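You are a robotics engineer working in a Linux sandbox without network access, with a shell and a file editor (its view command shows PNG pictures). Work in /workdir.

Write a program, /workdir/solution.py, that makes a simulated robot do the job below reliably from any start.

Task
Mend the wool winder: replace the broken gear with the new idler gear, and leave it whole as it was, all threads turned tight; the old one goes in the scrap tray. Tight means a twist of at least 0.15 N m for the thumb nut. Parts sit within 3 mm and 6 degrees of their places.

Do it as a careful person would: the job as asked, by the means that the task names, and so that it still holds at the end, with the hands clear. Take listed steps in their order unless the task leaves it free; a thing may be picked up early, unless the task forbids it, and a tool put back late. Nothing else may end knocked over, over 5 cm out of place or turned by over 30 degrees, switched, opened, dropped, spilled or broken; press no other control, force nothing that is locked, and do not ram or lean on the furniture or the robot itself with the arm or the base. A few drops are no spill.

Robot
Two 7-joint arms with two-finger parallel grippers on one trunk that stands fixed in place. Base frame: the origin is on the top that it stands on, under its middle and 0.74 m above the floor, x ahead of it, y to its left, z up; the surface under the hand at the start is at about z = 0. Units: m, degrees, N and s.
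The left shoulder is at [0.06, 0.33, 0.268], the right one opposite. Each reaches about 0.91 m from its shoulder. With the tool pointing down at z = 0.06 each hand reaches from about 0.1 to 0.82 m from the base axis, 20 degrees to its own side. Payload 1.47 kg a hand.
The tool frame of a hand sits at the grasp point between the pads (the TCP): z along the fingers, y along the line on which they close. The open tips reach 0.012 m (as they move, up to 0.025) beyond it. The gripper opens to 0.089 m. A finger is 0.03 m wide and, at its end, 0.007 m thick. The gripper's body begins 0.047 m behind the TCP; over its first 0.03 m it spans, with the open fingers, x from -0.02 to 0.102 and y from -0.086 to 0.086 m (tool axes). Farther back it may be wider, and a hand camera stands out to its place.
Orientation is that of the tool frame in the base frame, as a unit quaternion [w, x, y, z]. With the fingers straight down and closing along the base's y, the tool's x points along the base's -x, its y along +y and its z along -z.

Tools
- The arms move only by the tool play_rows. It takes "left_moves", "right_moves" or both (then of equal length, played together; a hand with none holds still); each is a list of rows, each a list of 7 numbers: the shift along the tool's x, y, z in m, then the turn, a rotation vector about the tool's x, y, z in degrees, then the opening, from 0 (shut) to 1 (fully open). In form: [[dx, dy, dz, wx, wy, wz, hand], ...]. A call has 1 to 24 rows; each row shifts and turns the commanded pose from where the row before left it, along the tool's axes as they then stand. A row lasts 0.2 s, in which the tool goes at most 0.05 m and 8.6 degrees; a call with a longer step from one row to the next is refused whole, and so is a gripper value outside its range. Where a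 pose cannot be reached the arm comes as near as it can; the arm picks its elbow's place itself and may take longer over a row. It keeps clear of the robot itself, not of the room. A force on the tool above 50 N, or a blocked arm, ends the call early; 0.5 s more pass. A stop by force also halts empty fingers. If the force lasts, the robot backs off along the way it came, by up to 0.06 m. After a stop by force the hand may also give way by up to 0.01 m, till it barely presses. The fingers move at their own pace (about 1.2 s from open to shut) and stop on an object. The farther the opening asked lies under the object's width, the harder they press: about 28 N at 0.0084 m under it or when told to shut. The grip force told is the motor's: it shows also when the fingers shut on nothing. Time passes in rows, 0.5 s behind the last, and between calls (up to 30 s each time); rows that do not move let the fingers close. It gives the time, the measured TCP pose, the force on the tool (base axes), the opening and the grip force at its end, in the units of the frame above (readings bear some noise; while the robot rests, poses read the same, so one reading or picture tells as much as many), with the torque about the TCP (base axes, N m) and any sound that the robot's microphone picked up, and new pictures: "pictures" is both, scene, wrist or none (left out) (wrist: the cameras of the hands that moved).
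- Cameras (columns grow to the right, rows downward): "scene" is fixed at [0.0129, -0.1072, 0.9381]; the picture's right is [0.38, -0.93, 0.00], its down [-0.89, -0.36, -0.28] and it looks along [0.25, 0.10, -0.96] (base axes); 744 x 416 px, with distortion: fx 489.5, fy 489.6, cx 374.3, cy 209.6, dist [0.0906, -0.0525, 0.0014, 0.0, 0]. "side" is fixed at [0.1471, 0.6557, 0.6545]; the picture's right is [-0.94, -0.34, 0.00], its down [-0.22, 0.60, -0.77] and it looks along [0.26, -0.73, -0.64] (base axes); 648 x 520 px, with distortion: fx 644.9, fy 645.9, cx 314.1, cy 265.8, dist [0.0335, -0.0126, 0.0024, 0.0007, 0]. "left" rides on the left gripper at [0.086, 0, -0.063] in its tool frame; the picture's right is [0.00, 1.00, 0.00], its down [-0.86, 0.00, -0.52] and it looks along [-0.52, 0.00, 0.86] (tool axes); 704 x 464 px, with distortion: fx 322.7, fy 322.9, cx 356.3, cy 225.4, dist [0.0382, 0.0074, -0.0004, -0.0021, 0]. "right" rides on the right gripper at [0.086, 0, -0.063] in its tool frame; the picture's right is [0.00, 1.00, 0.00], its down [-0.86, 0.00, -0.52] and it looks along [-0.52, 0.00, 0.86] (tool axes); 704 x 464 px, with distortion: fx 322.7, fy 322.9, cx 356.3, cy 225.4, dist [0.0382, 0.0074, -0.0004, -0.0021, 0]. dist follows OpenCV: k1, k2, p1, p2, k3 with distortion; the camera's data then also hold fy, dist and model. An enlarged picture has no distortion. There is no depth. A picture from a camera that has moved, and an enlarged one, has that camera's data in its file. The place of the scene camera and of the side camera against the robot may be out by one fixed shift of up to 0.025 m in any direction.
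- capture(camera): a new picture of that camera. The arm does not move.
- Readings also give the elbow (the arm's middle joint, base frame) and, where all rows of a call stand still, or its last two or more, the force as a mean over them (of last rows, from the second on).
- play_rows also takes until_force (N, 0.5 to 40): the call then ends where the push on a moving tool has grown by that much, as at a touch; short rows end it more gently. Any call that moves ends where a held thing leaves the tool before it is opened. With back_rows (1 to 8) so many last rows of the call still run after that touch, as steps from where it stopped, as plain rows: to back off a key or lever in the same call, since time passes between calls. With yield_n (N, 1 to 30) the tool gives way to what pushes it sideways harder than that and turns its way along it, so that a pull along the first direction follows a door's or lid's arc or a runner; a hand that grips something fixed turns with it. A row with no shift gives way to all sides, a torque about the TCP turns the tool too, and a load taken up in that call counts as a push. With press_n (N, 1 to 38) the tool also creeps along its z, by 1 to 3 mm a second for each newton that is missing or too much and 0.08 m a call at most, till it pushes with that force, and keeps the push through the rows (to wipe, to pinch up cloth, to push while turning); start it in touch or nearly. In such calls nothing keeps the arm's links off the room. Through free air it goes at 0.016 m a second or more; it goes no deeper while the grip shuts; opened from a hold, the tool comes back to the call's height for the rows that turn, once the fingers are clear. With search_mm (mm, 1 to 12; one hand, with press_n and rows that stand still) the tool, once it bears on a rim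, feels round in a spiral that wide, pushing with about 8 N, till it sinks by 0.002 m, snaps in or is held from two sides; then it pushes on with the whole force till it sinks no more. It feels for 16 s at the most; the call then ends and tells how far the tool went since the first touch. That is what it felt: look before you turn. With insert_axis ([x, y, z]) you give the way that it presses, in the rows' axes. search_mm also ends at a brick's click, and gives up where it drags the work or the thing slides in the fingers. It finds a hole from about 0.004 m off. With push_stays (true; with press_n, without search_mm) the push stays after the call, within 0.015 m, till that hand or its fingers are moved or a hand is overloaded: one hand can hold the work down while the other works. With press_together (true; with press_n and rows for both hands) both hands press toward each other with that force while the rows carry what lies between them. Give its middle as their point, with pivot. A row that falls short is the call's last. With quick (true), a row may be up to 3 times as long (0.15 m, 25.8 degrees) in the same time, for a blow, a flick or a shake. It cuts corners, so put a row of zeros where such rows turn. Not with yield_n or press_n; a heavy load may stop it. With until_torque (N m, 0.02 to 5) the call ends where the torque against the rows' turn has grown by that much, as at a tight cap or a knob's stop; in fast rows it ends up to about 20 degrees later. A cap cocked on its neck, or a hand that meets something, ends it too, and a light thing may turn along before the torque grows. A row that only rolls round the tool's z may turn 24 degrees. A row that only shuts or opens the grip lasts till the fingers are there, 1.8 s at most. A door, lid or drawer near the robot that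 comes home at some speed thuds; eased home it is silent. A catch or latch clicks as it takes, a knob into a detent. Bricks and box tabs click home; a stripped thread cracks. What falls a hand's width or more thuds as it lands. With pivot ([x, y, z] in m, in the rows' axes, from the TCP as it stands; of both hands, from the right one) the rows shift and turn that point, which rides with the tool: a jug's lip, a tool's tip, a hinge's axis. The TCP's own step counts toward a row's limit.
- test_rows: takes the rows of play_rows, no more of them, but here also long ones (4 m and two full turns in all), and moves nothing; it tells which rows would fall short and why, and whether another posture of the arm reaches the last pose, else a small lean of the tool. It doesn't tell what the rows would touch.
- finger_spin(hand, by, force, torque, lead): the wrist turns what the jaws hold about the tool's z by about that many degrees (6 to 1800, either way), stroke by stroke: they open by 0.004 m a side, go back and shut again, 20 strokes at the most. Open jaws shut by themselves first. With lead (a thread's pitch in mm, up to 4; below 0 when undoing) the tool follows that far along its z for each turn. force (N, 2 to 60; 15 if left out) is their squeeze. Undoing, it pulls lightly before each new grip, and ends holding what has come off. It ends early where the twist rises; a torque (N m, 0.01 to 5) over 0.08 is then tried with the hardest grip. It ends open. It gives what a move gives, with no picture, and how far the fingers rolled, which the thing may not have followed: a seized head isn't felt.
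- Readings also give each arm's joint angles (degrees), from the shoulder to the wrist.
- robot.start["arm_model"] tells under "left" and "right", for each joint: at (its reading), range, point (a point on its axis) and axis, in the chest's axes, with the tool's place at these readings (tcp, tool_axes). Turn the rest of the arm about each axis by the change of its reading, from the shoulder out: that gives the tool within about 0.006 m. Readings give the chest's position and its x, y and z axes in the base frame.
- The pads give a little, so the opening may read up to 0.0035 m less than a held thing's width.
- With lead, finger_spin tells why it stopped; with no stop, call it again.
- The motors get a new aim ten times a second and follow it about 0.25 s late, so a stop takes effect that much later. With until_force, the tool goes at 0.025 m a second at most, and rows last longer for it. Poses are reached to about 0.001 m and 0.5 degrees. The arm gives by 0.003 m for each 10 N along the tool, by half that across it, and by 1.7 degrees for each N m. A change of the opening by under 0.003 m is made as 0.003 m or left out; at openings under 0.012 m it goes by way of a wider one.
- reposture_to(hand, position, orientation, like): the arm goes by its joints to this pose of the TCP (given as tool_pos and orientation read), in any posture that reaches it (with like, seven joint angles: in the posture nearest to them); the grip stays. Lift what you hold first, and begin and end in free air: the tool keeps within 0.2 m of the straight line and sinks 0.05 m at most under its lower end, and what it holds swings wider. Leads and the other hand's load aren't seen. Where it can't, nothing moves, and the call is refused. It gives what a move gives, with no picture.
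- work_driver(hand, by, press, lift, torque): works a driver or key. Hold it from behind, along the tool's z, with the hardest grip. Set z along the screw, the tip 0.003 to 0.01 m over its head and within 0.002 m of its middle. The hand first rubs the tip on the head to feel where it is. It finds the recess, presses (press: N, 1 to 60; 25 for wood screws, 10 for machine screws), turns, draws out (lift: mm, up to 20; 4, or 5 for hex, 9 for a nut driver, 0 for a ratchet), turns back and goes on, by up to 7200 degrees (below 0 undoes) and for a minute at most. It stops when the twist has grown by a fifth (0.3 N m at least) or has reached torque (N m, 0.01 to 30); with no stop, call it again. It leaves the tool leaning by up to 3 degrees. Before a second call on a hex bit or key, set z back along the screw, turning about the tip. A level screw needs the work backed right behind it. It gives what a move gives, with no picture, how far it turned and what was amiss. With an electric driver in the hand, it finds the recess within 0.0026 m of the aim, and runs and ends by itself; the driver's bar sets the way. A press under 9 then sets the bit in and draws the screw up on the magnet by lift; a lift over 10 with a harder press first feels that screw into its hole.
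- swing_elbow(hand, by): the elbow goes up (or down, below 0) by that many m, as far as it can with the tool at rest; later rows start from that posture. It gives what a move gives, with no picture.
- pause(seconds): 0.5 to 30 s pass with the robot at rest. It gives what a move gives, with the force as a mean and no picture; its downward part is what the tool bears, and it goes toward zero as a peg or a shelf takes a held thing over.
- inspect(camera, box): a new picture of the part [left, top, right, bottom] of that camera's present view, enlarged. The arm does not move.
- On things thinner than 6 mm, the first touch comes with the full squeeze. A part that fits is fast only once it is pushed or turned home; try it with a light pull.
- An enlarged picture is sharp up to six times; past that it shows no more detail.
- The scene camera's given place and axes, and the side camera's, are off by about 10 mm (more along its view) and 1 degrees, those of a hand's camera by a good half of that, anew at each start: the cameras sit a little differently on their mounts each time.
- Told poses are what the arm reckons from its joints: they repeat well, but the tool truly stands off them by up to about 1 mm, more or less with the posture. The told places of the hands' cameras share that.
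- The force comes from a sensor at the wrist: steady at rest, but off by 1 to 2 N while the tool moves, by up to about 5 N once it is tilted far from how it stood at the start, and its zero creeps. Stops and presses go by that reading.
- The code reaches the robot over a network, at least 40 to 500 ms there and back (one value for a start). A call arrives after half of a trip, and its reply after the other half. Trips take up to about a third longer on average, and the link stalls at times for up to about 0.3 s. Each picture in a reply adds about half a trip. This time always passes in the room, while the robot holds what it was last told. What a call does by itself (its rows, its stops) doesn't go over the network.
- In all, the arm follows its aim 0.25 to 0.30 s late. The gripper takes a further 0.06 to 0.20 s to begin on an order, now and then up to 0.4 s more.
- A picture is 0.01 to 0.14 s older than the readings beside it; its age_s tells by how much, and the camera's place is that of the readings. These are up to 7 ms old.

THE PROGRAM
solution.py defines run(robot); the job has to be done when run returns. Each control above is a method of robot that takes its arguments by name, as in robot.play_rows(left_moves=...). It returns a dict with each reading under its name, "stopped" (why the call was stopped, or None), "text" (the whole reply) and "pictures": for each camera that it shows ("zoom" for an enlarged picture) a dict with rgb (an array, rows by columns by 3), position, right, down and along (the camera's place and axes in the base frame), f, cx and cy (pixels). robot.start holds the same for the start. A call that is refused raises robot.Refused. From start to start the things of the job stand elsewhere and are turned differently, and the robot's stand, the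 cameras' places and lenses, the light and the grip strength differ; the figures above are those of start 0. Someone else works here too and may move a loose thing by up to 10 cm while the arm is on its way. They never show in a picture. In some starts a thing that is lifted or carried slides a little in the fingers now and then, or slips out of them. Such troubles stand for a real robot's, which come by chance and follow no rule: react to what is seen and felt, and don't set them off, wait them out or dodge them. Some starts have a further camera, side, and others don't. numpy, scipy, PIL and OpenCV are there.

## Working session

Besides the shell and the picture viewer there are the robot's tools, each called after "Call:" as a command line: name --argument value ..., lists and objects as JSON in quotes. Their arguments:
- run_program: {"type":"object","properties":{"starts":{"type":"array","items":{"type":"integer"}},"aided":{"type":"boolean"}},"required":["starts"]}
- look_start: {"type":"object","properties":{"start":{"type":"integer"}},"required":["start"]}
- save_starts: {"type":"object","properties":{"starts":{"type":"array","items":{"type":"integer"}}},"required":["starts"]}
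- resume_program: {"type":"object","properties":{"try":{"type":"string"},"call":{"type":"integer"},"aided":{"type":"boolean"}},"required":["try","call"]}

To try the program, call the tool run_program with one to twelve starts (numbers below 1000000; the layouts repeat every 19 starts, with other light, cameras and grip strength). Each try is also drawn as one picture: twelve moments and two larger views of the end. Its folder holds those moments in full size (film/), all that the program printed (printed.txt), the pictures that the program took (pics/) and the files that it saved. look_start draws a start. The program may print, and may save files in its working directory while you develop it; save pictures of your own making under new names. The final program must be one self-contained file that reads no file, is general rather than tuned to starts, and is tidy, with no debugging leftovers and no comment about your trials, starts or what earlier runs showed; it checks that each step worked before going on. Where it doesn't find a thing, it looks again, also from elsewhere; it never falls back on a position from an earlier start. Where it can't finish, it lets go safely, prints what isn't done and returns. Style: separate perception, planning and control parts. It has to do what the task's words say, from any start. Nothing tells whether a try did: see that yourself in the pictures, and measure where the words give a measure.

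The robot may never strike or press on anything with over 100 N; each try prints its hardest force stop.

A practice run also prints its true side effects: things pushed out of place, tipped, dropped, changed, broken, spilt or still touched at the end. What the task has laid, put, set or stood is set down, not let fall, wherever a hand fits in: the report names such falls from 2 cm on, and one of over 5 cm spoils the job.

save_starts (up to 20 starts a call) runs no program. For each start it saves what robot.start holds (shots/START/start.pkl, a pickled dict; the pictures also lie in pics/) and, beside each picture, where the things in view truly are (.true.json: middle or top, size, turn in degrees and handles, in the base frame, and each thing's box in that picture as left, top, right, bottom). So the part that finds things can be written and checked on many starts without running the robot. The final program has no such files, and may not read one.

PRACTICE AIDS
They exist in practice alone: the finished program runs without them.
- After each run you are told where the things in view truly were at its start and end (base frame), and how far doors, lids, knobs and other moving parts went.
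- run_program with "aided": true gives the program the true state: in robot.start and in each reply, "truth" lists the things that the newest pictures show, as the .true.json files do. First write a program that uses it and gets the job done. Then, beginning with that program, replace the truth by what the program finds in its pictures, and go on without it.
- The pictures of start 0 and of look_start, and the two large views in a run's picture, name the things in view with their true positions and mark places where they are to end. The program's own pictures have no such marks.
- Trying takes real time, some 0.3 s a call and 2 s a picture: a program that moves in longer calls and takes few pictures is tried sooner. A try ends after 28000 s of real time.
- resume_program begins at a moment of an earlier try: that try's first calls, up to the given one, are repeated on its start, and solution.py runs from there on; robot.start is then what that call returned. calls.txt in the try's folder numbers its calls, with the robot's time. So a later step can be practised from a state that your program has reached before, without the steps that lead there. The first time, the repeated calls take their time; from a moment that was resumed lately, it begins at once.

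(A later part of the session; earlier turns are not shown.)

Call:
run_program --starts '[1070,1071,1072,1073,1074,1075,1076,1078,1086,1087,1088,1097]'

```text
start 1070: the program ran to its end; ended at 633 s after 313 calls; force stops 0; side effects: none; picture: runs/076_start1070/film.png
truly, at the start (base frame, m): drive gear middle [0.315, -0.005, 0.043], turned -90.0 degrees; spindle gear middle [0.315, -0.089, 0.042], turned -90.0 degrees; idler gear middle [0.191, 0.174, 0.006], turned -99.0 degrees; bridge plate middle [0.315, -0.041, 0.036], turned -90.0 degrees; thumb nut middle [0.315, -0.053, 0.048], turned -90.0 degrees; crank middle [0.315, 0.008, 0.077], turned -90.0 degrees; winding cone middle [0.315, -0.093, 0.104], turned -90.0 degrees; broken gear middle [0.315, -0.053, 0.024], turned -90.0 degrees; dish top [0.178, -0.152, 0.004], turned -53.0 degrees; wool winder leaflet middle [0.531, 0.003, 0.133], turned -82.0 degrees; scrap tray middle [0.178, -0.152, 0.009], turned -53.0 degrees; finial middle [0.305, 0.29, 0.015], turned 180.0 degrees
truly, at the end (base frame, m): drive gear middle [0.315, -0.005, 0.043], turned -90.0 degrees; spindle gear middle [0.315, -0.089, 0.042], turned -90.0 degrees; idler gear middle [0.315, -0.053, 0.024], turned -50.0 degrees; bridge plate middle [0.315, -0.041, 0.036], turned -90.0 degrees; thumb nut middle [0.315, -0.053, 0.047], turned -32.0 degrees; crank middle [0.315, 0.008, 0.077], turned -91.0 degrees; winding cone middle [0.315, -0.093, 0.104], turned -91.0 degrees; broken gear middle [0.179, -0.152, 0.01], turned -105.0 degrees; dish top [0.178, -0.152, 0.004], turned -53.0 degrees; dress form foot middle [0.285, 0.55, 0.013], turned -90.0 degrees; bust section middle [0.358, 0.4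, 0.04], turned -100.0 degrees; padded arm middle [0.223, 0.434, 0.007], turned -86.0 degrees; hip section middle [0.335, 0.69, 0.023], turned -78.0 degrees; waist section middle [0.215, 0.68, 0.013], turned -105.0 degrees; padded arm middle [0.222, 0.354, 0.007], turned -93.0 degrees; dress form leaflet middle [0.574, 0.55, 0.133], turned -90.0 degrees
The winder is mended, and the broken gear is in the scrap tray.

start 1071: the program ran to its end; ended at 657 s after 311 calls; force stops 0; side effects: none; picture: runs/076_start1071/film.png
truly, at the start (base frame, m): drive gear middle [0.315, 0.045, 0.043], turned -90.0 degrees; spindle gear middle [0.315, -0.039, 0.042], turned -90.0 degrees; idler gear middle [0.286, 0.208, 0.006], turned -130.0 degrees; bridge plate middle [0.315, 0.009, 0.036], turned -90.0 degrees; thumb nut middle [0.315, -0.003, 0.048], turned -90.0 degrees; crank middle [0.315, 0.059, 0.077], turned -90.0 degrees; winding cone middle [0.315, -0.043, 0.104], turned -90.0 degrees; broken gear middle [0.315, -0.003, 0.024], turned -90.0 degrees; dish top [0.258, -0.268, 0.004], turned -85.0 degrees; wool winder leaflet middle [0.526, -0.048, 0.133], turned -93.0 degrees; scrap tray middle [0.258, -0.268, 0.009], turned -85.0 degrees
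truly, at the end (base frame, m): drive gear middle [0.315, 0.045, 0.043], turned -90.0 degrees; spindle gear middle [0.315, -0.039, 0.042], turned -90.0 degrees; idler gear middle [0.315, -0.003, 0.024], turned -110.0 degrees; bridge plate middle [0.315, 0.009, 0.036], turned -90.0 degrees; thumb nut middle [0.315, -0.003, 0.047], turned -25.0 degrees; crank middle [0.315, 0.058, 0.077], turned -90.0 degrees; winding cone middle [0.315, -0.043, 0.104], turned -90.0 degrees; broken gear middle [0.259, -0.268, 0.01], turned 135.0 degrees; dish top [0.258, -0.268, 0.004], turned -85.0 degrees; bust section middle [0.358, 0.45, 0.04], turned -100.0 degrees; padded arm middle [0.223, 0.484, 0.007], turned -86.0 degrees; dress form foot middle [0.285, 0.6, 0.013], turned -90.0 degrees; padded arm middle [0.222, 0.404, 0.007], turned -93.0 degrees; finial middle [0.305, 0.34, 0.015], turned -180.0 degrees; dress form leaflet middle [0.574, 0.6, 0.133], turned -90.0 degrees
The winder is mended, and the broken gear is in the scrap tray.

start 1072: the program ran to its end; ended at 680 s after 326 calls; force stops 0; side effects: none; picture: runs/076_start1072/film.png
truly, at the start (base frame, m): drive gear middle [0.315, 0.095, 0.043], turned -90.0 degrees; idler gear middle [0.068, 0.189, 0.006], turned 30.0 degrees; bridge plate middle [0.315, 0.059, 0.036], turned -90.0 degrees; thumb nut middle [0.315, 0.047, 0.048], turned -90.0 degrees; crank middle [0.315, 0.108, 0.077], turned -90.0 degrees; winding cone middle [0.315, 0.007, 0.104], turned -90.0 degrees; broken gear middle [0.315, 0.047, 0.024], turned -90.0 degrees; dish top [0.238, -0.181, 0.004], turned -86.0 degrees; wool winder leaflet middle [0.487, 0.084, 0.133], turned -90.0 degrees; scrap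 tray middle [0.238, -0.181, 0.009], turned -86.0 degrees; finial middle [0.305, 0.39, 0.015], turned 180.0 degrees; bust section middle [0.358, 0.5, 0.04], turned -100.0 degrees; padded arm middle [0.222, 0.454, 0.007], turned -93.0 degrees
truly, at the end (base frame, m): drive gear middle [0.315, 0.095, 0.043], turned -91.0 degrees; idler gear middle [0.315, 0.047, 0.024], turned -129.0 degrees; bridge plate middle [0.314, 0.058, 0.036], turned -90.0 degrees; thumb nut middle [0.315, 0.047, 0.047], turned -27.0 degrees; crank middle [0.315, 0.108, 0.077], turned -91.0 degrees; winding cone middle [0.315, 0.007, 0.104], turned -90.0 degrees; broken gear middle [0.239, -0.181, 0.01], turned -135.0 degrees; dish top [0.238, -0.181, 0.004], turned -86.0 degrees; bust section middle [0.358, 0.5, 0.04], turned -100.0 degrees; padded arm middle [0.224, 0.534, 0.007], turned -86.0 degrees; padded arm middle [0.222, 0.454, 0.007], turned -93.0 degrees; finial middle [0.305, 0.39, 0.015], turned 180.0 degrees; dress form foot middle [0.285, 0.65, 0.013], turned -90.0 degrees
The winder is mended, and the broken gear is in the scrap tray.

start 1073: the program ran to its end; ended at 699 s after 310 calls; force stops 0; side effects: none; picture: runs/076_start1073/film.png
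truly, at the start (base frame, m): drive gear middle [0.315, 0.095, 0.043], turned -90.0 degrees; spindle gear middle [0.315, 0.011, 0.042], turned -90.0 degrees; idler gear middle [0.198, 0.182, 0.006], turned 51.0 degrees; bridge plate middle [0.315, 0.059, 0.036], turned -90.0 degrees; thumb nut middle [0.315, 0.047, 0.048], turned -90.0 degrees; crank middle [0.315, 0.108, 0.077], turned -90.0 degrees; winding cone middle [0.315, 0.007, 0.104], turned -90.0 degrees; broken gear middle [0.315, 0.047, 0.024], turned -90.0 degrees; dish top [0.246, -0.152, 0.004], turned -86.0 degrees; wool winder leaflet middle [0.542, 0.025, 0.133], turned -81.0 degrees; scrap tray middle [0.246, -0.152, 0.009], turned -86.0 degrees; finial middle [0.305, 0.39, 0.015], turned 180.0 degrees; bust section middle [0.358, 0.5, 0.04], turned -100.0 degrees; padded arm middle [0.222, 0.454, 0.007], turned -93.0 degrees
truly, at the end (base frame, m): drive gear middle [0.315, 0.095, 0.043], turned -91.0 degrees; spindle gear middle [0.315, 0.011, 0.042], turned -90.0 degrees; idler gear middle [0.315, 0.047, 0.024], turned 90.0 degrees; bridge plate middle [0.315, 0.059, 0.036], turned -90.0 degrees; thumb nut middle [0.315, 0.047, 0.047], turned 125.0 degrees; crank middle [0.315, 0.108, 0.077], turned -91.0 degrees; winding cone middle [0.315, 0.007, 0.104], turned -90.0 degrees; broken gear middle [0.249, -0.152, 0.01], turned -150.0 degrees; dish top [0.246, -0.152, 0.004], turned -86.0 degrees; bust section middle [0.358, 0.5, 0.04], turned -100.0 degrees; padded arm middle [0.224, 0.534, 0.007], turned -86.0 degrees; padded arm middle [0.222, 0.454, 0.007], turned -93.0 degrees; finial middle [0.305, 0.39, 0.015], turned 180.0 degrees; dress form foot middle [0.285, 0.65, 0.013],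 turned -90.0 degrees
The winder is mended, and the broken gear is in the scrap tray.

start 1074: the program ran to its end; ended at 724 s after 365 calls; force stops 0; side effects: none; picture: runs/076_start1074/film.png
truly, at the start (base frame, m): drive gear middle [0.365, -0.005, 0.043], turned -90.0 degrees; idler gear middle [0.423, 0.091, 0.006], turned -148.0 degrees; bridge plate middle [0.365, -0.041, 0.036], turned -90.0 degrees; thumb nut middle [0.365, -0.053, 0.048], turned -90.0 degrees; crank middle [0.365, 0.008, 0.077], turned -90.0 degrees; winding cone middle [0.365, -0.093, 0.104], turned -90.0 degrees; broken gear middle [0.365, -0.053, 0.024], turned -90.0 degrees; dish top [0.228, -0.204, 0.004], turned -59.0 degrees; scrap tray middle [0.228, -0.204, 0.009], turned -59.0 degrees; wool winder leaflet middle [0.6, -0.07, 0.133], turned -93.0 degrees; finial middle [0.355, 0.29, 0.015], turned 180.0 degrees
truly, at the end (base frame, m): drive gear middle [0.365, -0.005, 0.043], turned -90.0 degrees; idler gear middle [0.365, -0.053, 0.024], turned -110.0 degrees; bridge plate middle [0.365, -0.041, 0.036], turned -90.0 degrees; thumb nut middle [0.365, -0.053, 0.047], turned 173.0 degrees; crank middle [0.365, 0.008, 0.077], turned -90.0 degrees; winding cone middle [0.365, -0.093, 0.104], turned -90.0 degrees; broken gear middle [0.229, -0.204, 0.01], turned -105.0 degrees; dish top [0.228, -0.204, 0.004], turned -59.0 degrees; dress form foot middle [0.335, 0.55, 0.013], turned -90.0 degrees; padded arm middle [0.273, 0.434, 0.007], turned -86.0 degrees; bust section middle [0.408, 0.4, 0.04], turned -100.0 degrees; padded arm middle [0.272, 0.354, 0.007], turned -93.0 degrees
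Setback: the thumb nut slipped out of the fingers.
The winder is mended, and the broken gear is in the scrap tray.

start 1075: the program ran to its end; ended at 645 s after 313 calls; force stops 0; side effects: none; picture: runs/076_start1075/film.png
truly, at the start (base frame, m): drive gear middle [0.365, 0.145, 0.043], turned -90.0 degrees; idler gear middle [0.222, 0.164, 0.006], turned -121.0 degrees; bridge plate middle [0.365, 0.109, 0.036], turned -90.0 degrees; thumb nut middle [0.365, 0.097, 0.048], turned -90.0 degrees; crank middle [0.365, 0.158, 0.077], turned -90.0 degrees; winding cone middle [0.365, 0.057, 0.104], turned -90.0 degrees; broken gear middle [0.365, 0.097, 0.024], turned -90.0 degrees; dish top [0.251, -0.128, 0.004], turned -72.0 degrees; wool winder leaflet middle [0.518, 0.164, 0.133], turned -87.0 degrees; finial middle [0.355, 0.44, 0.015], turned 180.0 degrees; scrap tray middle [0.251, -0.128, 0.009], turned -72.0 degrees; bust section middle [0.408, 0.55, 0.04], turned -100.0 degrees; padded arm middle [0.272, 0.504, 0.007], turned -93.0 degrees
truly, at the end (base frame, m): drive gear middle [0.365, 0.145, 0.043], turned -91.0 degrees; idler gear middle [0.365, 0.097, 0.024], turned -90.0 degrees; bridge plate middle [0.365, 0.11, 0.036], turned -90.0 degrees; thumb nut middle [0.365, 0.097, 0.047], turned -43.0 degrees; crank middle [0.365, 0.158, 0.077], turned -91.0 degrees; winding cone middle [0.365, 0.057, 0.104], turned -91.0 degrees; broken gear middle [0.253, -0.128, 0.01], turned -118.0 degrees; dish top [0.251, -0.128, 0.004], turned -72.0 degrees; padded arm middle [0.272, 0.504, 0.007], turned -93.0 degrees; bust section middle [0.408, 0.55, 0.04], turned -100.0 degrees; padded arm middle [0.274, 0.584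, 0.007], turned -86.0 degrees; finial middle [0.355, 0.44, 0.015], turned 180.0 degrees; dress form foot middle [0.335, 0.7, 0.013], turned -90.0 degrees
The winder is mended, and the broken gear is in the scrap tray.

start 1076: the program ran to its end; ended at 917 s after 440 calls; force stops 0; side effects: none; picture: runs/076_start1076/film.png
truly, at the start (base frame, m): drive gear middle [0.315, -0.005, 0.043], turned -90.0 degrees; spindle gear middle [0.315, -0.089, 0.042], turned -90.0 degrees; idler gear middle [0.256, 0.12, 0.006], turned -175.0 degrees; bridge plate middle [0.315, -0.041, 0.036], turned -90.0 degrees; thumb nut middle [0.315, -0.053, 0.048], turned -90.0 degrees; crank middle [0.315, 0.008, 0.077], turned -90.0 degrees; winding cone middle [0.315, -0.093, 0.104], turned -90.0 degrees; broken gear middle [0.315, -0.053, 0.024], turned -90.0 degrees; dish top [0.328, -0.262, 0.004], turned -85.0 degrees; scrap tray middle [0.328, -0.262, 0.009], turned -85.0 degrees; wool winder leaflet middle [0.532, -0.106, 0.133], turned -95.0 degrees; finial middle [0.305, 0.29, 0.015], turned 180.0 degrees; bust section middle [0.358, 0.4, 0.04], turned -100.0 degrees; padded arm middle [0.222, 0.354, 0.007], turned -93.0 degrees
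truly, at the end (base frame, m): drive gear middle [0.315, -0.005, 0.043], turned -91.0 degrees; spindle gear middle [0.315, -0.089, 0.042], turned -90.0 degrees; idler gear middle [0.315, -0.053, 0.024], turned -150.0 degrees; bridge plate middle [0.315, -0.041, 0.036], turned -90.0 degrees; thumb nut middle [0.315, -0.053, 0.047], turned 32.0 degrees; crank middle [0.315, 0.008, 0.077], turned -91.0 degrees; winding cone middle [0.315, -0.093, 0.104], turned -90.0 degrees; broken gear middle [0.327, -0.261, 0.01], turned -45.0 degrees; dish top [0.328, -0.262, 0.004], turned -85.0 degrees; dress form foot middle [0.285, 0.55, 0.013], turned -90.0 degrees; bust section middle [0.358, 0.4, 0.04], turned -100.0 degrees; padded arm middle [0.223, 0.434, 0.007], turned -86.0 degrees; hip section middle [0.335, 0.69, 0.023], turned -78.0 degrees; square pole middle [0.345, 0.8, 0.12], turned -90.0 degrees; padded arm middle [0.222, 0.354, 0.007], turned -93.0 degrees; dress form leaflet middle [0.574, 0.55, 0.133], turned -90.0 degrees
Setback: the cone slipped out of the fingers.
Setback: the right hand was stopped: stopped in row 15 (right hand): the force on the tool changed by as much as was asked; the commanded pose now lies on the row's line, as far along as the tool got.
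Setback: the right hand was stopped: stopped in row 14 (right hand): the force on the tool changed by as much as was asked; the commanded pose now lies on the row's line, as far along as the tool got.
Setback: the right hand was stopped: stopped in row 12 (right hand): the force on the tool changed by as much as was asked; the commanded pose now lies on the row's line, as far along as the tool got.
Setback: the cone didn't meet the surface where it should.
Setback: the right hand was stopped: stopped in row 1 (right hand): the arm was blocked (forearm on something outside); the commanded pose is now the measured one.
The winder is mended, and the broken gear is in the scrap tray.

start 1078: the program ran to its end; ended at 700 s after 361 calls; force stops 0; side effects: none; picture: runs/076_start1078/film.png
truly, at the start (base frame, m): drive gear middle [0.215, 0.095, 0.043], turned -90.0 degrees; idler gear middle [0.124, 0.026, 0.006], turned 90.0 degrees; bridge plate middle [0.215, 0.059, 0.036], turned -90.0 degrees; thumb nut middle [0.215, 0.047, 0.048], turned -90.0 degrees; crank middle [0.215, 0.108, 0.077], turned -90.0 degrees; winding cone middle [0.215, 0.007, 0.104], turned -90.0 degrees; broken gear middle [0.215, 0.047, 0.024], turned -90.0 degrees; dish top [0.226, -0.226, 0.004], turned -75.0 degrees; wool winder leaflet middle [0.426, 0.068, 0.133], turned -83.0 degrees; scrap tray middle [0.226, -0.226, 0.009], turned -75.0 degrees; finial middle [0.205, 0.39, 0.015], turned 180.0 degrees; bust section middle [0.258, 0.5, 0.04], turned -100.0 degrees
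truly, at the end (base frame, m): drive gear middle [0.215, 0.095, 0.043], turned -90.0 degrees; idler gear middle [0.215, 0.047, 0.024], turned 131.0 degrees; bridge plate middle [0.216, 0.06, 0.036], turned -90.0 degrees; thumb nut middle [0.215, 0.047, 0.047], turned -55.0 degrees; crank middle [0.215, 0.109, 0.077], turned -90.0 degrees; winding cone middle [0.215, 0.007, 0.104], turned -93.0 degrees; broken gear middle [0.228, -0.228, 0.01], turned -165.0 degrees; dish top [0.226, -0.226, 0.004], turned -75.0 degrees; bust section middle [0.258, 0.5, 0.04], turned -100.0 degrees; dress form leaflet middle [0.474, 0.65, 0.133], turned -90.0 degrees; finial middle [0.205, 0.39, 0.015], turned 180.0 degrees; padded arm middle [0.124, 0.534, 0.007], turned -86.0 degrees; dress form foot middle [0.185, 0.65, 0.013], turned -90.0 degrees
Setback: the bridge plate was moved.
The winder is mended, and the broken gear is in the scrap tray.

start 1086: the program ran to its end; ended at 650 s after 310 calls; force stops 0; side effects: none; picture: runs/076_start1086/film.png
truly, at the start (base frame, m): drive gear middle [0.265, -0.055, 0.043], turned -90.0 degrees; idler gear middle [0.212, 0.091, 0.006], turned 32.0 degrees; bridge plate middle [0.265, -0.091, 0.036], turned -90.0 degrees; thumb nut middle [0.265, -0.103, 0.048], turned -90.0 degrees; crank middle [0.265, -0.042, 0.077], turned -90.0 degrees; winding cone middle [0.265, -0.143, 0.104], turned -90.0 degrees; broken gear middle [0.265, -0.103, 0.024], turned -90.0 degrees; dish top [0.234, -0.363, 0.004], turned -89.0 degrees; wool winder leaflet middle [0.456, 0.0, 0.133], turned -80.0 degrees; scrap tray middle [0.234, -0.363, 0.009], turned -89.0 degrees; finial middle [0.255, 0.24, 0.015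], turned 180.0 degrees
truly, at the end (base frame, m): drive gear middle [0.265, -0.055, 0.043], turned -91.0 degrees; idler gear middle [0.265, -0.103, 0.024], turned 70.0 degrees; bridge plate middle [0.266, -0.092, 0.036], turned -90.0 degrees; thumb nut middle [0.265, -0.103, 0.047], turned -20.0 degrees; crank middle [0.265, -0.042, 0.077], turned -91.0 degrees; winding cone middle [0.265, -0.143, 0.104], turned -90.0 degrees; broken gear middle [0.234, -0.363, 0.01], turned 180.0 degrees; dish top [0.234, -0.363, 0.004], turned -89.0 degrees; dress form foot middle [0.235, 0.5, 0.013], turned -90.0 degrees; dress form leaflet middle [0.524, 0.5, 0.133], turned -90.0 degrees; bust section middle [0.308, 0.35, 0.04], turned -100.0 degrees; scrap tray middle [0.234, -0.363, 0.009], turned -89.0 degrees; padded arm middle [0.173, 0.384, 0.007], turned -86.0 degrees
The winder is mended, and the broken gear is in the scrap tray.

start 1087: the program ran to its end; ended at 851 s after 426 calls; force stops 0; side effects: none; picture: runs/076_start1087/film.png
truly, at the start (base frame, m): drive gear middle [0.265, -0.055, 0.043], turned -90.0 degrees; idler gear middle [0.07, 0.084, 0.006], turned 139.0 degrees; bridge plate middle [0.265, -0.091, 0.036], turned -90.0 degrees; thumb nut middle [0.265, -0.103, 0.048], turned -90.0 degrees; crank middle [0.265, -0.042, 0.077], turned -90.0 degrees; winding cone middle [0.265, -0.143, 0.104], turned -90.0 degrees; broken gear middle [0.265, -0.103, 0.024], turned -90.0 degrees; dish top [0.201, -0.347, 0.004], turned -56.0 degrees; wool winder leaflet middle [0.468, -0.05, 0.133], turned -102.0 degrees; scrap tray middle [0.201, -0.347, 0.009], turned -56.0 degrees
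truly, at the end (base frame, m): drive gear middle [0.265, -0.055, 0.043], turned -91.0 degrees; spindle gear middle [0.265, -0.139, 0.042], turned -90.0 degrees; idler gear middle [0.265, -0.103, 0.024], turned 150.0 degrees; bridge plate middle [0.265, -0.091, 0.036], turned -90.0 degrees; thumb nut middle [0.265, -0.103, 0.047], turned -38.0 degrees; crank middle [0.265, -0.042, 0.077], turned -91.0 degrees; winding cone middle [0.265, -0.143, 0.104], turned -90.0 degrees; broken gear middle [0.2, -0.347, 0.01], turned 165.0 degrees; dish top [0.201, -0.347, 0.004], turned -56.0 degrees; square pole middle [0.295, 0.75, 0.12], turned -90.0 degrees; dress form foot middle [0.235, 0.5, 0.013], turned -90.0 degrees; hip section middle [0.285, 0.64, 0.023], turned -78.0 degrees; dress form leaflet middle [0.524, 0.5, 0.133], turned -90.0 degrees; bust section middle [0.308, 0.35, 0.04], turned -100.0 degrees; waist section middle [0.165, 0.63, 0.013], turned -105.0 degrees; padded arm middle [0.173, 0.384, 0.007], turned -86.0 degrees
Setback: the crank didn't meet the surface where it should.
Setback: the bridge plate slipped out of the fingers.
Setback: the bridge plate slipped out of the fingers.
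Setback: the new gear was moved.
Setback: the right hand was stopped: stopped in row 6 (left hand): the arm was blocked (arm near the other arm); the commanded pose is now the measured one.
The winder is mended, and the broken gear is in the scrap tray.

start 1088: the program ran to its end; ended at 672 s after 304 calls; force stops 0; side effects: none; picture: runs/076_start1088/film.png
truly, at the start (base frame, m): drive gear middle [0.265, 0.045, 0.043], turned -90.0 degrees; spindle gear middle [0.265, -0.039, 0.042], turned -90.0 degrees; idler gear middle [0.278, 0.18, 0.006], turned -167.0 degrees; bridge plate middle [0.265, 0.009, 0.036], turned -90.0 degrees; thumb nut middle [0.265, -0.003, 0.048], turned -90.0 degrees; crank middle [0.265, 0.059, 0.077], turned -90.0 degrees; winding cone middle [0.265, -0.043, 0.104], turned -90.0 degrees; broken gear middle [0.265, -0.003, 0.024], turned -90.0 degrees; dish top [0.162, -0.181, 0.004], turned -117.0 degrees; wool winder leaflet middle [0.484, -0.014, 0.133], turned -96.0 degrees; finial middle [0.255, 0.34, 0.015], turned -180.0 degrees; bust section middle [0.308, 0.45, 0.04], turned -100.0 degrees; scrap tray middle [0.162, -0.181, 0.009], turned -117.0 degrees; padded arm middle [0.172, 0.404, 0.007], turned -93.0 degrees
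truly, at the end (base frame, m): drive gear middle [0.265, 0.045, 0.043], turned -92.0 degrees; spindle gear middle [0.265, -0.039, 0.042], turned -90.0 degrees; idler gear middle [0.265, -0.003, 0.024], turned -150.0 degrees; bridge plate middle [0.266, 0.009, 0.036], turned -90.0 degrees; thumb nut middle [0.265, -0.003, 0.047], turned 113.0 degrees; crank middle [0.266, 0.058, 0.077], turned -92.0 degrees; winding cone middle [0.265, -0.043, 0.104], turned -91.0 degrees; broken gear middle [0.164, -0.178, 0.01], turned -76.0 degrees; dish top [0.162, -0.181, 0.004], turned -117.0 degrees; bust section middle [0.308, 0.45, 0.04], turned -100.0 degrees; dress form foot middle [0.235, 0.6, 0.013], turned -90.0 degrees; dress form leaflet middle [0.524, 0.6, 0.133], turned -90.0 degrees; padded arm middle [0.172, 0.404, 0.007], turned -93.0 degrees; finial middle [0.255, 0.34, 0.015], turned -180.0 degrees; hip section middle [0.285, 0.74, 0.023], turned -78.0 degrees
The winder is mended, and the broken gear is in the scrap tray.

start 1097: the program ran to its end; ended at 669 s after 326 calls; force stops 0; side effects: none; picture: runs/076_start1097/film.png
truly, at the start (base frame, m): drive gear middle [0.215, 0.095, 0.043], turned -90.0 degrees; idler gear middle [0.124, 0.026, 0.006], turned 90.0 degrees; bridge plate middle [0.215, 0.059, 0.036], turned -90.0 degrees; thumb nut middle [0.215, 0.047, 0.048], turned -90.0 degrees; crank middle [0.215, 0.108, 0.077], turned -90.0 degrees; winding cone middle [0.215, 0.007, 0.104], turned -90.0 degrees; broken gear middle [0.215, 0.047, 0.024], turned -90.0 degrees; dish top [0.226, -0.226, 0.004], turned -75.0 degrees; wool winder leaflet middle [0.426, 0.068, 0.133], turned -83.0 degrees; scrap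 tray middle [0.226, -0.226, 0.009], turned -75.0 degrees
truly, at the end (base frame, m): drive gear middle [0.215, 0.095, 0.043], turned -91.0 degrees; idler gear middle [0.215, 0.047, 0.024], turned 10.0 degrees; bridge plate middle [0.215, 0.06, 0.036], turned -90.0 degrees; thumb nut middle [0.215, 0.047, 0.047], turned 153.0 degrees; crank middle [0.215, 0.109, 0.077], turned -91.0 degrees; winding cone middle [0.215, 0.007, 0.104], turned -91.0 degrees; broken gear middle [0.229, -0.226, 0.01], turned -120.0 degrees; dish top [0.226, -0.226, 0.004], turned -75.0 degrees; bust section middle [0.258, 0.5, 0.04], turned -100.0 degrees; dress form leaflet middle [0.474, 0.65, 0.133], turned -90.0 degrees; finial middle [0.205, 0.39, 0.015], turned 180.0 degrees; dress form foot middle [0.185, 0.65, 0.013], turned -90.0 degrees
The winder is mended, and the broken gear is in the scrap tray.
```

View /workdir/runs/076_start1076/film.png

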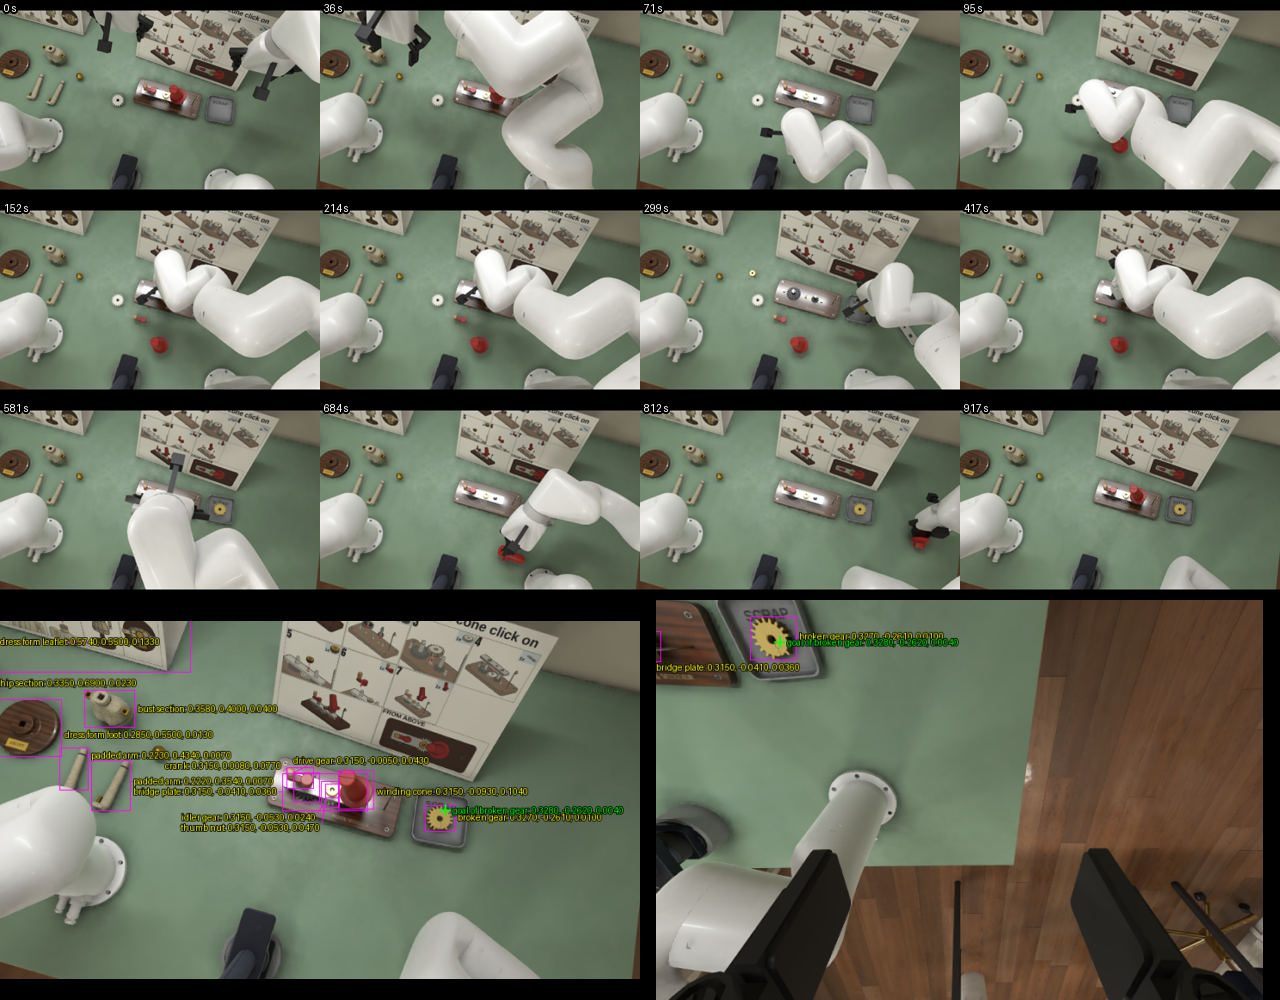

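```bash
cd /workdir; cat runs/076_start1076/printed.txt | cut -c1-120; ls runs/076_start1076/pics/*.png | sed 's/.*\///;s/.png//' | tr '\n' ' '; echo; grep -v play_rows runs/076_start1076/calls.txt | awk '{printf "%s:%ds:%s ", $1,$2,substr($4,1,4)}'; echo; sed -n 1279,1632p solution.py
```

```text
Setback: the cone slipped out of the fingers.
Setback: the right hand was stopped: stopped in row 15 (right hand): the force on the tool changed by as much as was ask
Setback: the right hand was stopped: stopped in row 14 (right hand): the force on the tool changed by as much as was ask
Setback: the right hand was stopped: stopped in row 12 (right hand): the force on the tool changed by as much as was ask
Setback: the cone didn't meet the surface where it should.
Setback: the right hand was stopped: stopped in row 1 (right hand): the arm was blocked (forearm on something outside); 
The winder is mended, and the broken gear is in the scrap tray.
000_left 000_right 000_scene 000_side 008_right 012_right 016_right 019_right 023_right 028_right 029_zoom 030_zoom 031_zoom 032_zoom 038_right 039_zoom 044_zoom 058_zoom 062_zoom 075_zoom 079_zoom 155_zoom 158_zoom 170_zoom 173_zoom 180_zoom 186_zoom 187_zoom 191_zoom 193_zoom 198_zoom 199_zoom 206_zoom 209_zoom 211_zoom 217_zoom 218_zoom 224_zoom 227_zoom 230_zoom 235_zoom 236_zoom 291_zoom 294_zoom 296_zoom 301_zoom 302_zoom 316_zoom 320_zoom 322_zoom 332_right 333_zoom 337_zoom 345_zoom 351_zoom 360_zoom 369_right 370_zoom 376_zoom 385_right 386_zoom 387_zoom 388_zoom 394_zoom 396_zoom 407_zoom 410_zoom 413_zoom 424_zoom 425_right 426_zoom 429_zoom 431_zoom 444_zoom 448_zoom 457_zoom 461_zoom 463_zoom 468_zoom 469_zoom 486_zoom 490_right 491_zoom 492_zoom 
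2:4s:repo 4:6s:repo 5:7s:test 7:9s:capt 8:10s:test 10:13s:capt 11:13s:test 13:16s:capt 14:17s:test 16:20s:capt 17:20s:test 19:24s:capt 20:25s:test 23:34s:capt 24:35s:insp 25:35s:insp 26:35s:insp 27:36s:insp 28:36s:test 30:42s:swin 31:42s:capt 32:42s:insp 33:43s:test 35:47s:swin 36:47s:insp 40:57s:test 42:60s:swin 47:70s:insp 48:70s:test 50:73s:insp 54:83s:test 60:95s:insp 61:95s:test 63:98s:insp 118:242s:test 124:254s:insp 125:254s:test 127:257s:insp 131:268s:test 137:281s:insp 138:281s:test 140:285s:insp 144:295s:test 146:299s:insp 152:310s:insp 153:310s:insp 154:311s:test 156:316s:insp 158:319s:insp 161:323s:test 163:325s:insp 164:326s:insp 170:338s:insp 171:339s:test 173:342s:insp 175:346s:insp 178:349s:test 180:354s:insp 181:354s:insp 187:366s:insp 188:367s:test 190:370s:insp 192:374s:insp 195:377s:test 197:380s:insp 198:380s:insp 247:525s:insp 248:526s:test 250:528s:insp 252:532s:insp 255:535s:test 257:538s:insp 258:538s:insp 271:558s:insp 272:560s:test 274:563s:swin 275:563s:insp 277:567s:insp 280:570s:test 283:575s:test 285:582s:swin 286:582s:capt 287:583s:insp 288:590s:test 290:596s:swin 291:596s:insp 294:605s:test 297:615s:swin 298:615s:insp 301:623s:test 304:632s:insp 307:642s:test 310:651s:swin 312:652s:insp 318:666s:test 320:671s:swin 321:671s:capt 322:673s:insp 323:679s:test 325:685s:swin 327:687s:insp 333:700s:test 335:705s:swin 336:705s:capt 337:707s:insp 338:712s:insp 339:713s:insp 340:713s:test 343:727s:swin 344:727s:insp 346:732s:insp 349:738s:test 357:753s:insp 358:759s:test 360:761s:insp 362:767s:insp 365:774s:test 368:783s:swin 373:793s:insp 374:793s:capt 375:794s:insp 376:800s:test 378:802s:insp 380:807s:insp 383:815s:test 386:827s:swin 392:837s:insp 393:841s:test 396:845s:insp 397:848s:test 399:854s:swin 404:863s:insp 405:865s:test 407:869s:swin 408:870s:insp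 410:873s:insp 413:877s:test 415:881s:insp 416:882s:insp 432:905s:insp 433:906s:test 435:911s:swin 436:911s:capt 437:911s:insp 438:912s:insp 439:912s:test 
# ======================================================================================
# Control: one hand's moves, its touch and its camera
# ======================================================================================

class Setback(Exception):
    """A step didn't work out; it may be tried again."""


class OutOfReach(Setback):
    """No hand can get to any of the poses that would do."""


class Link:
    """The robot, and its newest readings."""

    def __init__(self, robot):
        self.robot, self.reply = robot, robot.start

    def ask(self, control, **arguments):
        try:
            return getattr(self.robot, control)(**arguments)
        except self.robot.Refused as refusal:
            raise Setback(f'the robot refused {control}: {refusal}') from None

    def act(self, control, **arguments):
        self.reply = self.ask(control, **arguments)
        return self.reply

    def heard(self, sound):
        return any('heard' in line and sound in line for line in self.reply['text'].splitlines())


MOST_ROWS, STEP, SWEEP = 24, 0.04, 8.4                 # rows in a call; shift and turn in a row
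WRIST_RANGE = 160
CLEAR_HEIGHT = 0.40
SQUEEZE = 0.010                                        # how far under a thing's width the fingers are told to go
STIFFNESS = np.array([6700.0, 6700.0, 3300.0])         # of the arm, in N/m


class Hand:
    def __init__(self, link, side):
        self.link, self.side = link, side
        self.outward = 1 if side == 'left' else -1
        start = link.robot.start
        self.shoulder = np.add(start['arm_model'][side]['point'][1], start['chest position'])
        self.mount = Mount()
        self.lens = View(start['pictures'][side], self.mount)
        self.camera = inverse(self.tool) @ self.lens.told
        self.calibrated = False
        self.opening = self.width
        self.zero = np.zeros(6)
        self.load = None                               # the part in the fingers,
        self.pinch = None                              # where they have it,
        self.hold = None                               # and its pose in the tool's frame
        self.held_width = None
        self.dead_ends = []                            # where the wrist has been when the arm fell short

    # ---- readings

    def read(self, name):
        return self.link.reply[f'{self.side}_{name}']

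    @property
    def tool(self):
        w, x, y, z = self.read('orientation')
        return pose(self.read('tool_pos'), Rotation.from_quat([x, y, z, w]).as_matrix())

    @property
    def width(self):
        return self.read('grip_width')

    @property
    def wrench(self):
        """Force and torque on the tool since it was last tared."""
        return np.concatenate([self.read('ft_force'), self.read('torque')]) - self.zero

    def tare(self):
        self.zero = self.zero + self.wrench

    # ---- reach

    def _wrist(self, T):
        return T[:3, 3] - 0.15 * T[:3, 2] - self.shoulder

    def _bearing(self, T):
        x, y, _ = self._wrist(T)
        return np.degrees(np.arctan2(y, x))

    def wrist_turn(self, T):
        """About how far the last joint stands from the middle of its range at that pose."""
        return wrap(twist(T) - self._bearing(T) - 180)

    def strain(self, T):
        """How awkward the pose is for the arm: 0 at ease, without end if out of the question."""
        arm = self._wrist(T)[:2]
        span, wrist = np.hypot(*arm), abs(self.wrist_turn(T))
        if wrist > WRIST_RANGE or not 0.17 < span < 0.68:
            return np.inf
        from_trunk = np.hypot(*(self.shoulder[:2] + arm * np.clip(-self.shoulder[:2] @ arm / span ** 2, 0, 1)))
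        gripper = np.array([self.shoulder[:2] + arm, flat(T @ self.camera)])
        from_other_arm = np.hypot(*(gripper - self.shoulder[:2] * [1, -1]).T).min()
        return ((wrist / WRIST_RANGE) ** 4 + max(0, 0.27 - span, span - 0.58) / 0.04
                + max(0, 0.21 - span) / 0.005 + sum(4 * (distance(arm, end) < 0.015) for end in self.dead_ends)
                + max(0, 0.12 - from_trunk) / 0.006 + max(0, 0.23 - from_other_arm) / 0.015)

    def facing(self, point, wrist):
        """The tool's yaw over the point with the last joint about so far from the middle of its range."""
        return -self.outward * wrist - self.wrist_turn(pointing_down(point, 0))

    def strain_over(self, place):
        point = (*place, 0.0)
        return self.strain(pointing_down(point, self.facing(point, 90)))

    def reaches(self, *goals):
        """Whether the arm can go through these poses."""
        legs = list(zip((self.tool,) + goals, goals))
        stride = max(1.0, sum(len(self.trail(a, b)) for a, b in legs) / (MOST_ROWS - len(legs)))
        poses = [self.tool] + [T for a, b in legs for T in self.trail(a, b, STEP * stride, SWEEP * stride)]
        reply = self.link.ask('test_rows', **{f'{self.side}_moves': self.rows_along(poses)})
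        return 'every row is in reach' in reply['text']

    # ---- rows

    def trail(self, start, goal, step=STEP, sweep=SWEEP, count=None):
        """Evenly spaced poses after start up to goal; the wrist turns the way that its range allows."""
        spin = self.wrist_turn(goal) - self.wrist_turn(start) + wrap(self._bearing(goal) - self._bearing(start))
        if abs(wrap(spin)) < 25:
            spin = wrap(spin)
        rest = difference(start, pose(goal[:3, 3], (turn('z', -spin) @ goal)[:3, :3]))
        count = count or int(np.ceil(max(np.linalg.norm(rest[:3]) / step,
                                         (abs(spin) + np.linalg.norm(rest[3:])) / sweep, 1)))
        return [nudged(nudged(start, rest * share), [0, 0, 0, 0, 0, spin * share])
                for share in np.arange(1, count + 1) / count]

    def row(self, step=(0,) * 6):
        return [float(v) for v in step] + [float(np.clip(self.opening / FULL_OPENING, 0, 1))]

    def still(self, count=2):
        return [self.row()] * count

    def rows_along(self, poses):
        return [self.row(difference(np.eye(4), inverse(a) @ b)) for a, b in zip(poses, poses[1:])]

    def rows_to(self, *goals, step=STEP):
        """Rows from the measured pose through the goals, with a halt at each."""
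        rows, here = [], self.tool
        for goal in goals:
            change = difference(here, goal)
            if goal is goals[-1] or np.linalg.norm(change[:3]) > 0.002 or np.linalg.norm(change[3:]) > 1:
                rows += self.rows_along([here] + self.trail(here, goal, step)) + self.still(1)
                here = goal
        return rows

    def rows_by(self, shift, step=STEP):
        """Rows that shift the commanded pose, in base axes."""
        count = max(1, int(np.ceil(np.linalg.norm(shift) / step)))
        return [self.row([*(self.tool[:3, :3].T @ shift / count), 0, 0, 0]) for _ in range(count)]

    def rows_rolling(self, degrees, step=23):
        count = max(1, int(np.ceil(abs(degrees) / step)))
        return [self.row([0, 0, 0, 0, 0, degrees / count])] * count

    def rows_opening(self, opening):
        self.opening = min(opening, FULL_OPENING)
        return self.still(1)

    # ---- moves

    def play(self, rows, **options):
        """Play the rows as far as the arm reaches; tell whether something stopped them. A lost load is a setback."""
        for first in range(0, len(rows), MOST_ROWS):
            reply = self.link.act('play_rows', **{f'{self.side}_moves': rows[first:first + MOST_ROWS]}, **options)
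            if self.load:
                self._check_load()
            if 'out of reach' in reply['text']:
                self.dead_ends.append(self._wrist(self.tool)[:2])
                break
            if reply['stopped']:
                break
        return bool(reply['stopped'])

    def _check_load(self):
        """The opening tells whether the part is still there, and how far a tapered one has slid."""
        narrowed = self.held_width - self.width
        if narrowed > 0.005:
            raise Setback(f'the {self.forget_load().name} slipped out of the fingers')
        if self.pinch.taper and abs(narrowed) > 0.0005:
            self.hold = self.hold @ pose(-self.pinch.frame[:3, 2] * narrowed / self.pinch.taper)
            self.held_width = self.width

    def go(self, *goals, step=STEP, leeway=0.004, **options):
        """Move through free air to the last of the goals."""
        if self.play(self.rows_to(*goals, step=step), **options):
            raise Setback(f'the {self.side} hand was stopped: {self.link.reply["stopped"]}')
        miss = difference(self.tool, goals[-1])
        if np.linalg.norm(miss[:3]) > leeway or np.linalg.norm(miss[3:]) > 3:
            raise Setback(f'the {self.side} hand fell short of its goal')

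    def lift(self, height, force, step=0.005):
        """Rise by that height unless something resists with that force; tell whether the way was free."""
        return not self.play(self.rows_by(UP * height, step) + self.still(1), until_force=force)

    def feel_down(self, height, beyond=0.005):
        """Sink until the tool meets something, or so far beyond the height; gives how far above that it ends."""
        for _ in range(3):
            self.play(self.rows_by(UP * (height - beyond - self.tool[2, 3]), 0.0012), until_force=3.5)
            if self.tool[2, 3] < height + 0.002:
                break
        return self.tool[2, 3] - height

    def relax(self):
        """Move until the tool bears next to no force."""
        for _ in range(4):
            give = self.wrench[:3] / STIFFNESS
            if np.linalg.norm(give) < 0.0008:
                break
            self.play(self.rows_by(give) + self.still())

    def reposture(self, goal):
        """Rise, and go to a high pose with the elbow up and the wrist unwound."""
        self.play(self.rows_by(UP * max(0.0, CLEAR_HEIGHT - self.tool[2, 3])))
        x, y, z, w = Rotation.from_matrix(goal[:3, :3]).as_quat()
        like = [-self.outward * self._bearing(goal), -25, 0, 115, 0, 95, self.outward * self.wrist_turn(goal)]
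        self.link.act('reposture_to', hand=self.side, position=goal[:3, 3].tolist(), orientation=[w, x, y, z],
                      like=like)

    def raise_elbow(self):
        """Bring the elbow back up, if it has drifted to a side."""
        elbow, wrist = self.read('elbow') - self.shoulder, self._wrist(self.tool)
        if abs(np.cross(UP, unit(wrist * [1, 1, 0])) @ elbow) > 0.07:
            self.link.act('swing_elbow', hand=self.side, by=0.1)

    @property
    def rest(self):
        return pointing_down((0.27, 0.52 * self.outward, CLEAR_HEIGHT), 180)

    # ---- the fingers

    def set_opening(self, opening):
        self.play(self.rows_opening(opening))

    def close_on(self, part, pinch, T):
        """Shut the fingers on the part, which lies at T; they bring it to their middle."""
        self.set_opening(pinch.width - 2 * SQUEEZE)
        if not -0.005 < self.width - pinch.width < 0.0018 + 0.012 * pinch.taper:
            raise Setback(f"the fingers didn't close on the {part.name}")
        self.load, self.pinch, self.held_width = part, pinch, self.width
        self.hold = inverse(self.tool) @ T
        self.hold[1, 3] -= (self.hold @ pinch.frame)[1, 3]

    @property
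    def holds_squarely(self):
        """Whether the load is held as it has to be for fitting."""
        return slant(inverse(self.hold)) < 12 and not self.pinch.makeshift

    def forget_load(self):
        part, self.load = self.load, None
        part.last_seen = flat(self.tool @ self.hold)
        return part

    def let_go(self):
        """Open the fingers and draw them up."""
        if self.load:
            self.forget_load()
        if self.opening < self.width - 0.002:
            self.play(self.rows_opening(self.width + RELEASE) + self.still(1))
        away = difference(self.tool, backed(self.tool, 0.06))[:3]
        if self.play(self.rows_by(away, 0.005) + self.still(1), until_force=6):
            raise Setback(f'the {self.side} hand is caught')

    # ---- the camera

    def viewpoint(self, point, yaw, pitch, distance):
        """The tool pose from which the camera looks at the point."""
        T = pointing_down((0, 0, 0), yaw, pitch)
        camera = T @ self.camera
        return shifted(T, point - distance * camera[:3, 2] - camera[:3, 3])

    def look(self, points=None, at_load=False):
        """A new view, enlarged to the points if any are given."""
        if points is None:
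            picture = self.link.ask('capture', camera=self.side)['pictures'][self.side]
        else:
            self.lens.told = self.tool @ self.camera
            size = self.lens.size
            pixels = np.clip(self.lens.project(points), 0, size)
            half = size * np.clip((np.ptp(pixels, axis=0) / size).max() * 1.15, 1 / 6, 1) / 2
            middle = np.clip((pixels.min(axis=0) + pixels.max(axis=0)) / 2, half, size - half)
            corners = [int(round(v)) for v in (*(middle - half), *(middle + half))]
            picture = self.link.ask('inspect', camera=self.side, box=corners)['pictures']['zoom']
        blockers = [(fingers(round(self.width, 3)).pieces, self.tool, 0.0 if at_load else 0.001)]
        if self.load and not at_load:
            blockers.append((self.load.shape.pieces, self.tool @ self.hold, 0.004))
        return View(picture, self.mount, blockers)


# ======================================================================================
# Control: the two hands as a crew that travels over the bench and looks for things
# ======================================================================================

LOOKOUTS = [(0.25, 0.0), (0.2, 0.18), (0.24, -0.28), (0.42, 0.14), (0.4, -0.2), (0.14, 0.08), (0.14, -0.12),
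            (0.3, 0.34), (0.3, -0.42)]


class Crew:
    """The right hand works on the winder; the left one fetches what the right one can't reach."""

    def __init__(self, robot, bench):
        self.link, self.bench = Link(robot), bench
        self.worker, self.helper = self.hands = Hand(self.link, 'right'), Hand(self.link, 'left')
        self.uncharted = []                            # wide views that aren't in the chart yet
        self.wrists = cycle((100, -60, 20))

    # ---- getting about

    def travel(self, hand, goal, *beyond):
        """Take the hand to the goal if it can get there, and on through the poses beyond; tell whether it went."""
        for route in plan_routes(self.bench, hand, goal)[:3]:
            if hand.reaches(*route, *beyond):
                hand.go(*route, leeway=0.009)
                hand.raise_elbow()
                return True
        return False

    def park(self, hand):
        if distance(hand.tool[:3, 3], hand.rest[:3, 3]) > 0.02 and not self.travel(hand, hand.rest):
            hand.reposture(hand.rest)

    def approach(self, choices, hover, what, but=None):
        """Bring a hand to a hover over the best of the choices that it can reach; gives that choice."""
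        missed = []
        for choice in rank(self.bench, choices, but):
            hand = choice.hand
            if sum(other.hand is hand for other in missed) < 10 and not any(alike(choice, other) for other in missed):
                self.park(self.helper if hand is self.worker else self.worker)
                if not hand.load:
                    hand.opening = choice.opening
                if self.travel(hand, (raised if hand.load else backed)(choice.pose, hover), choice.pose):
                    return choice
                missed.append(choice)
        for hand in {choice.hand for choice in missed}:
            hand.reposture(hand.rest)
        raise OutOfReach(f'no hand can get at {what}')

    def overlook(self, place, wrist, hands):
        """A wide view from high over the place, and the hand that took it."""
        point = np.array([*place, 0.0])
        choices = [Choice(hand, hand.viewpoint(point, hand.facing(point, wrist + off), pitch, 0.46), FULL_OPENING,
                          abs(off) / 40 + abs(pitch - 22) / 10 + 3 * (hand is self.helper))
                   for hand, off, pitch in product(hands, range(-160, 161, 40), (22, 8, 36))]
        hand = self.approach(choices, 0, 'the lookout').hand
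        self.uncharted.append(hand.look())
        return hand, self.uncharted[-1]
```

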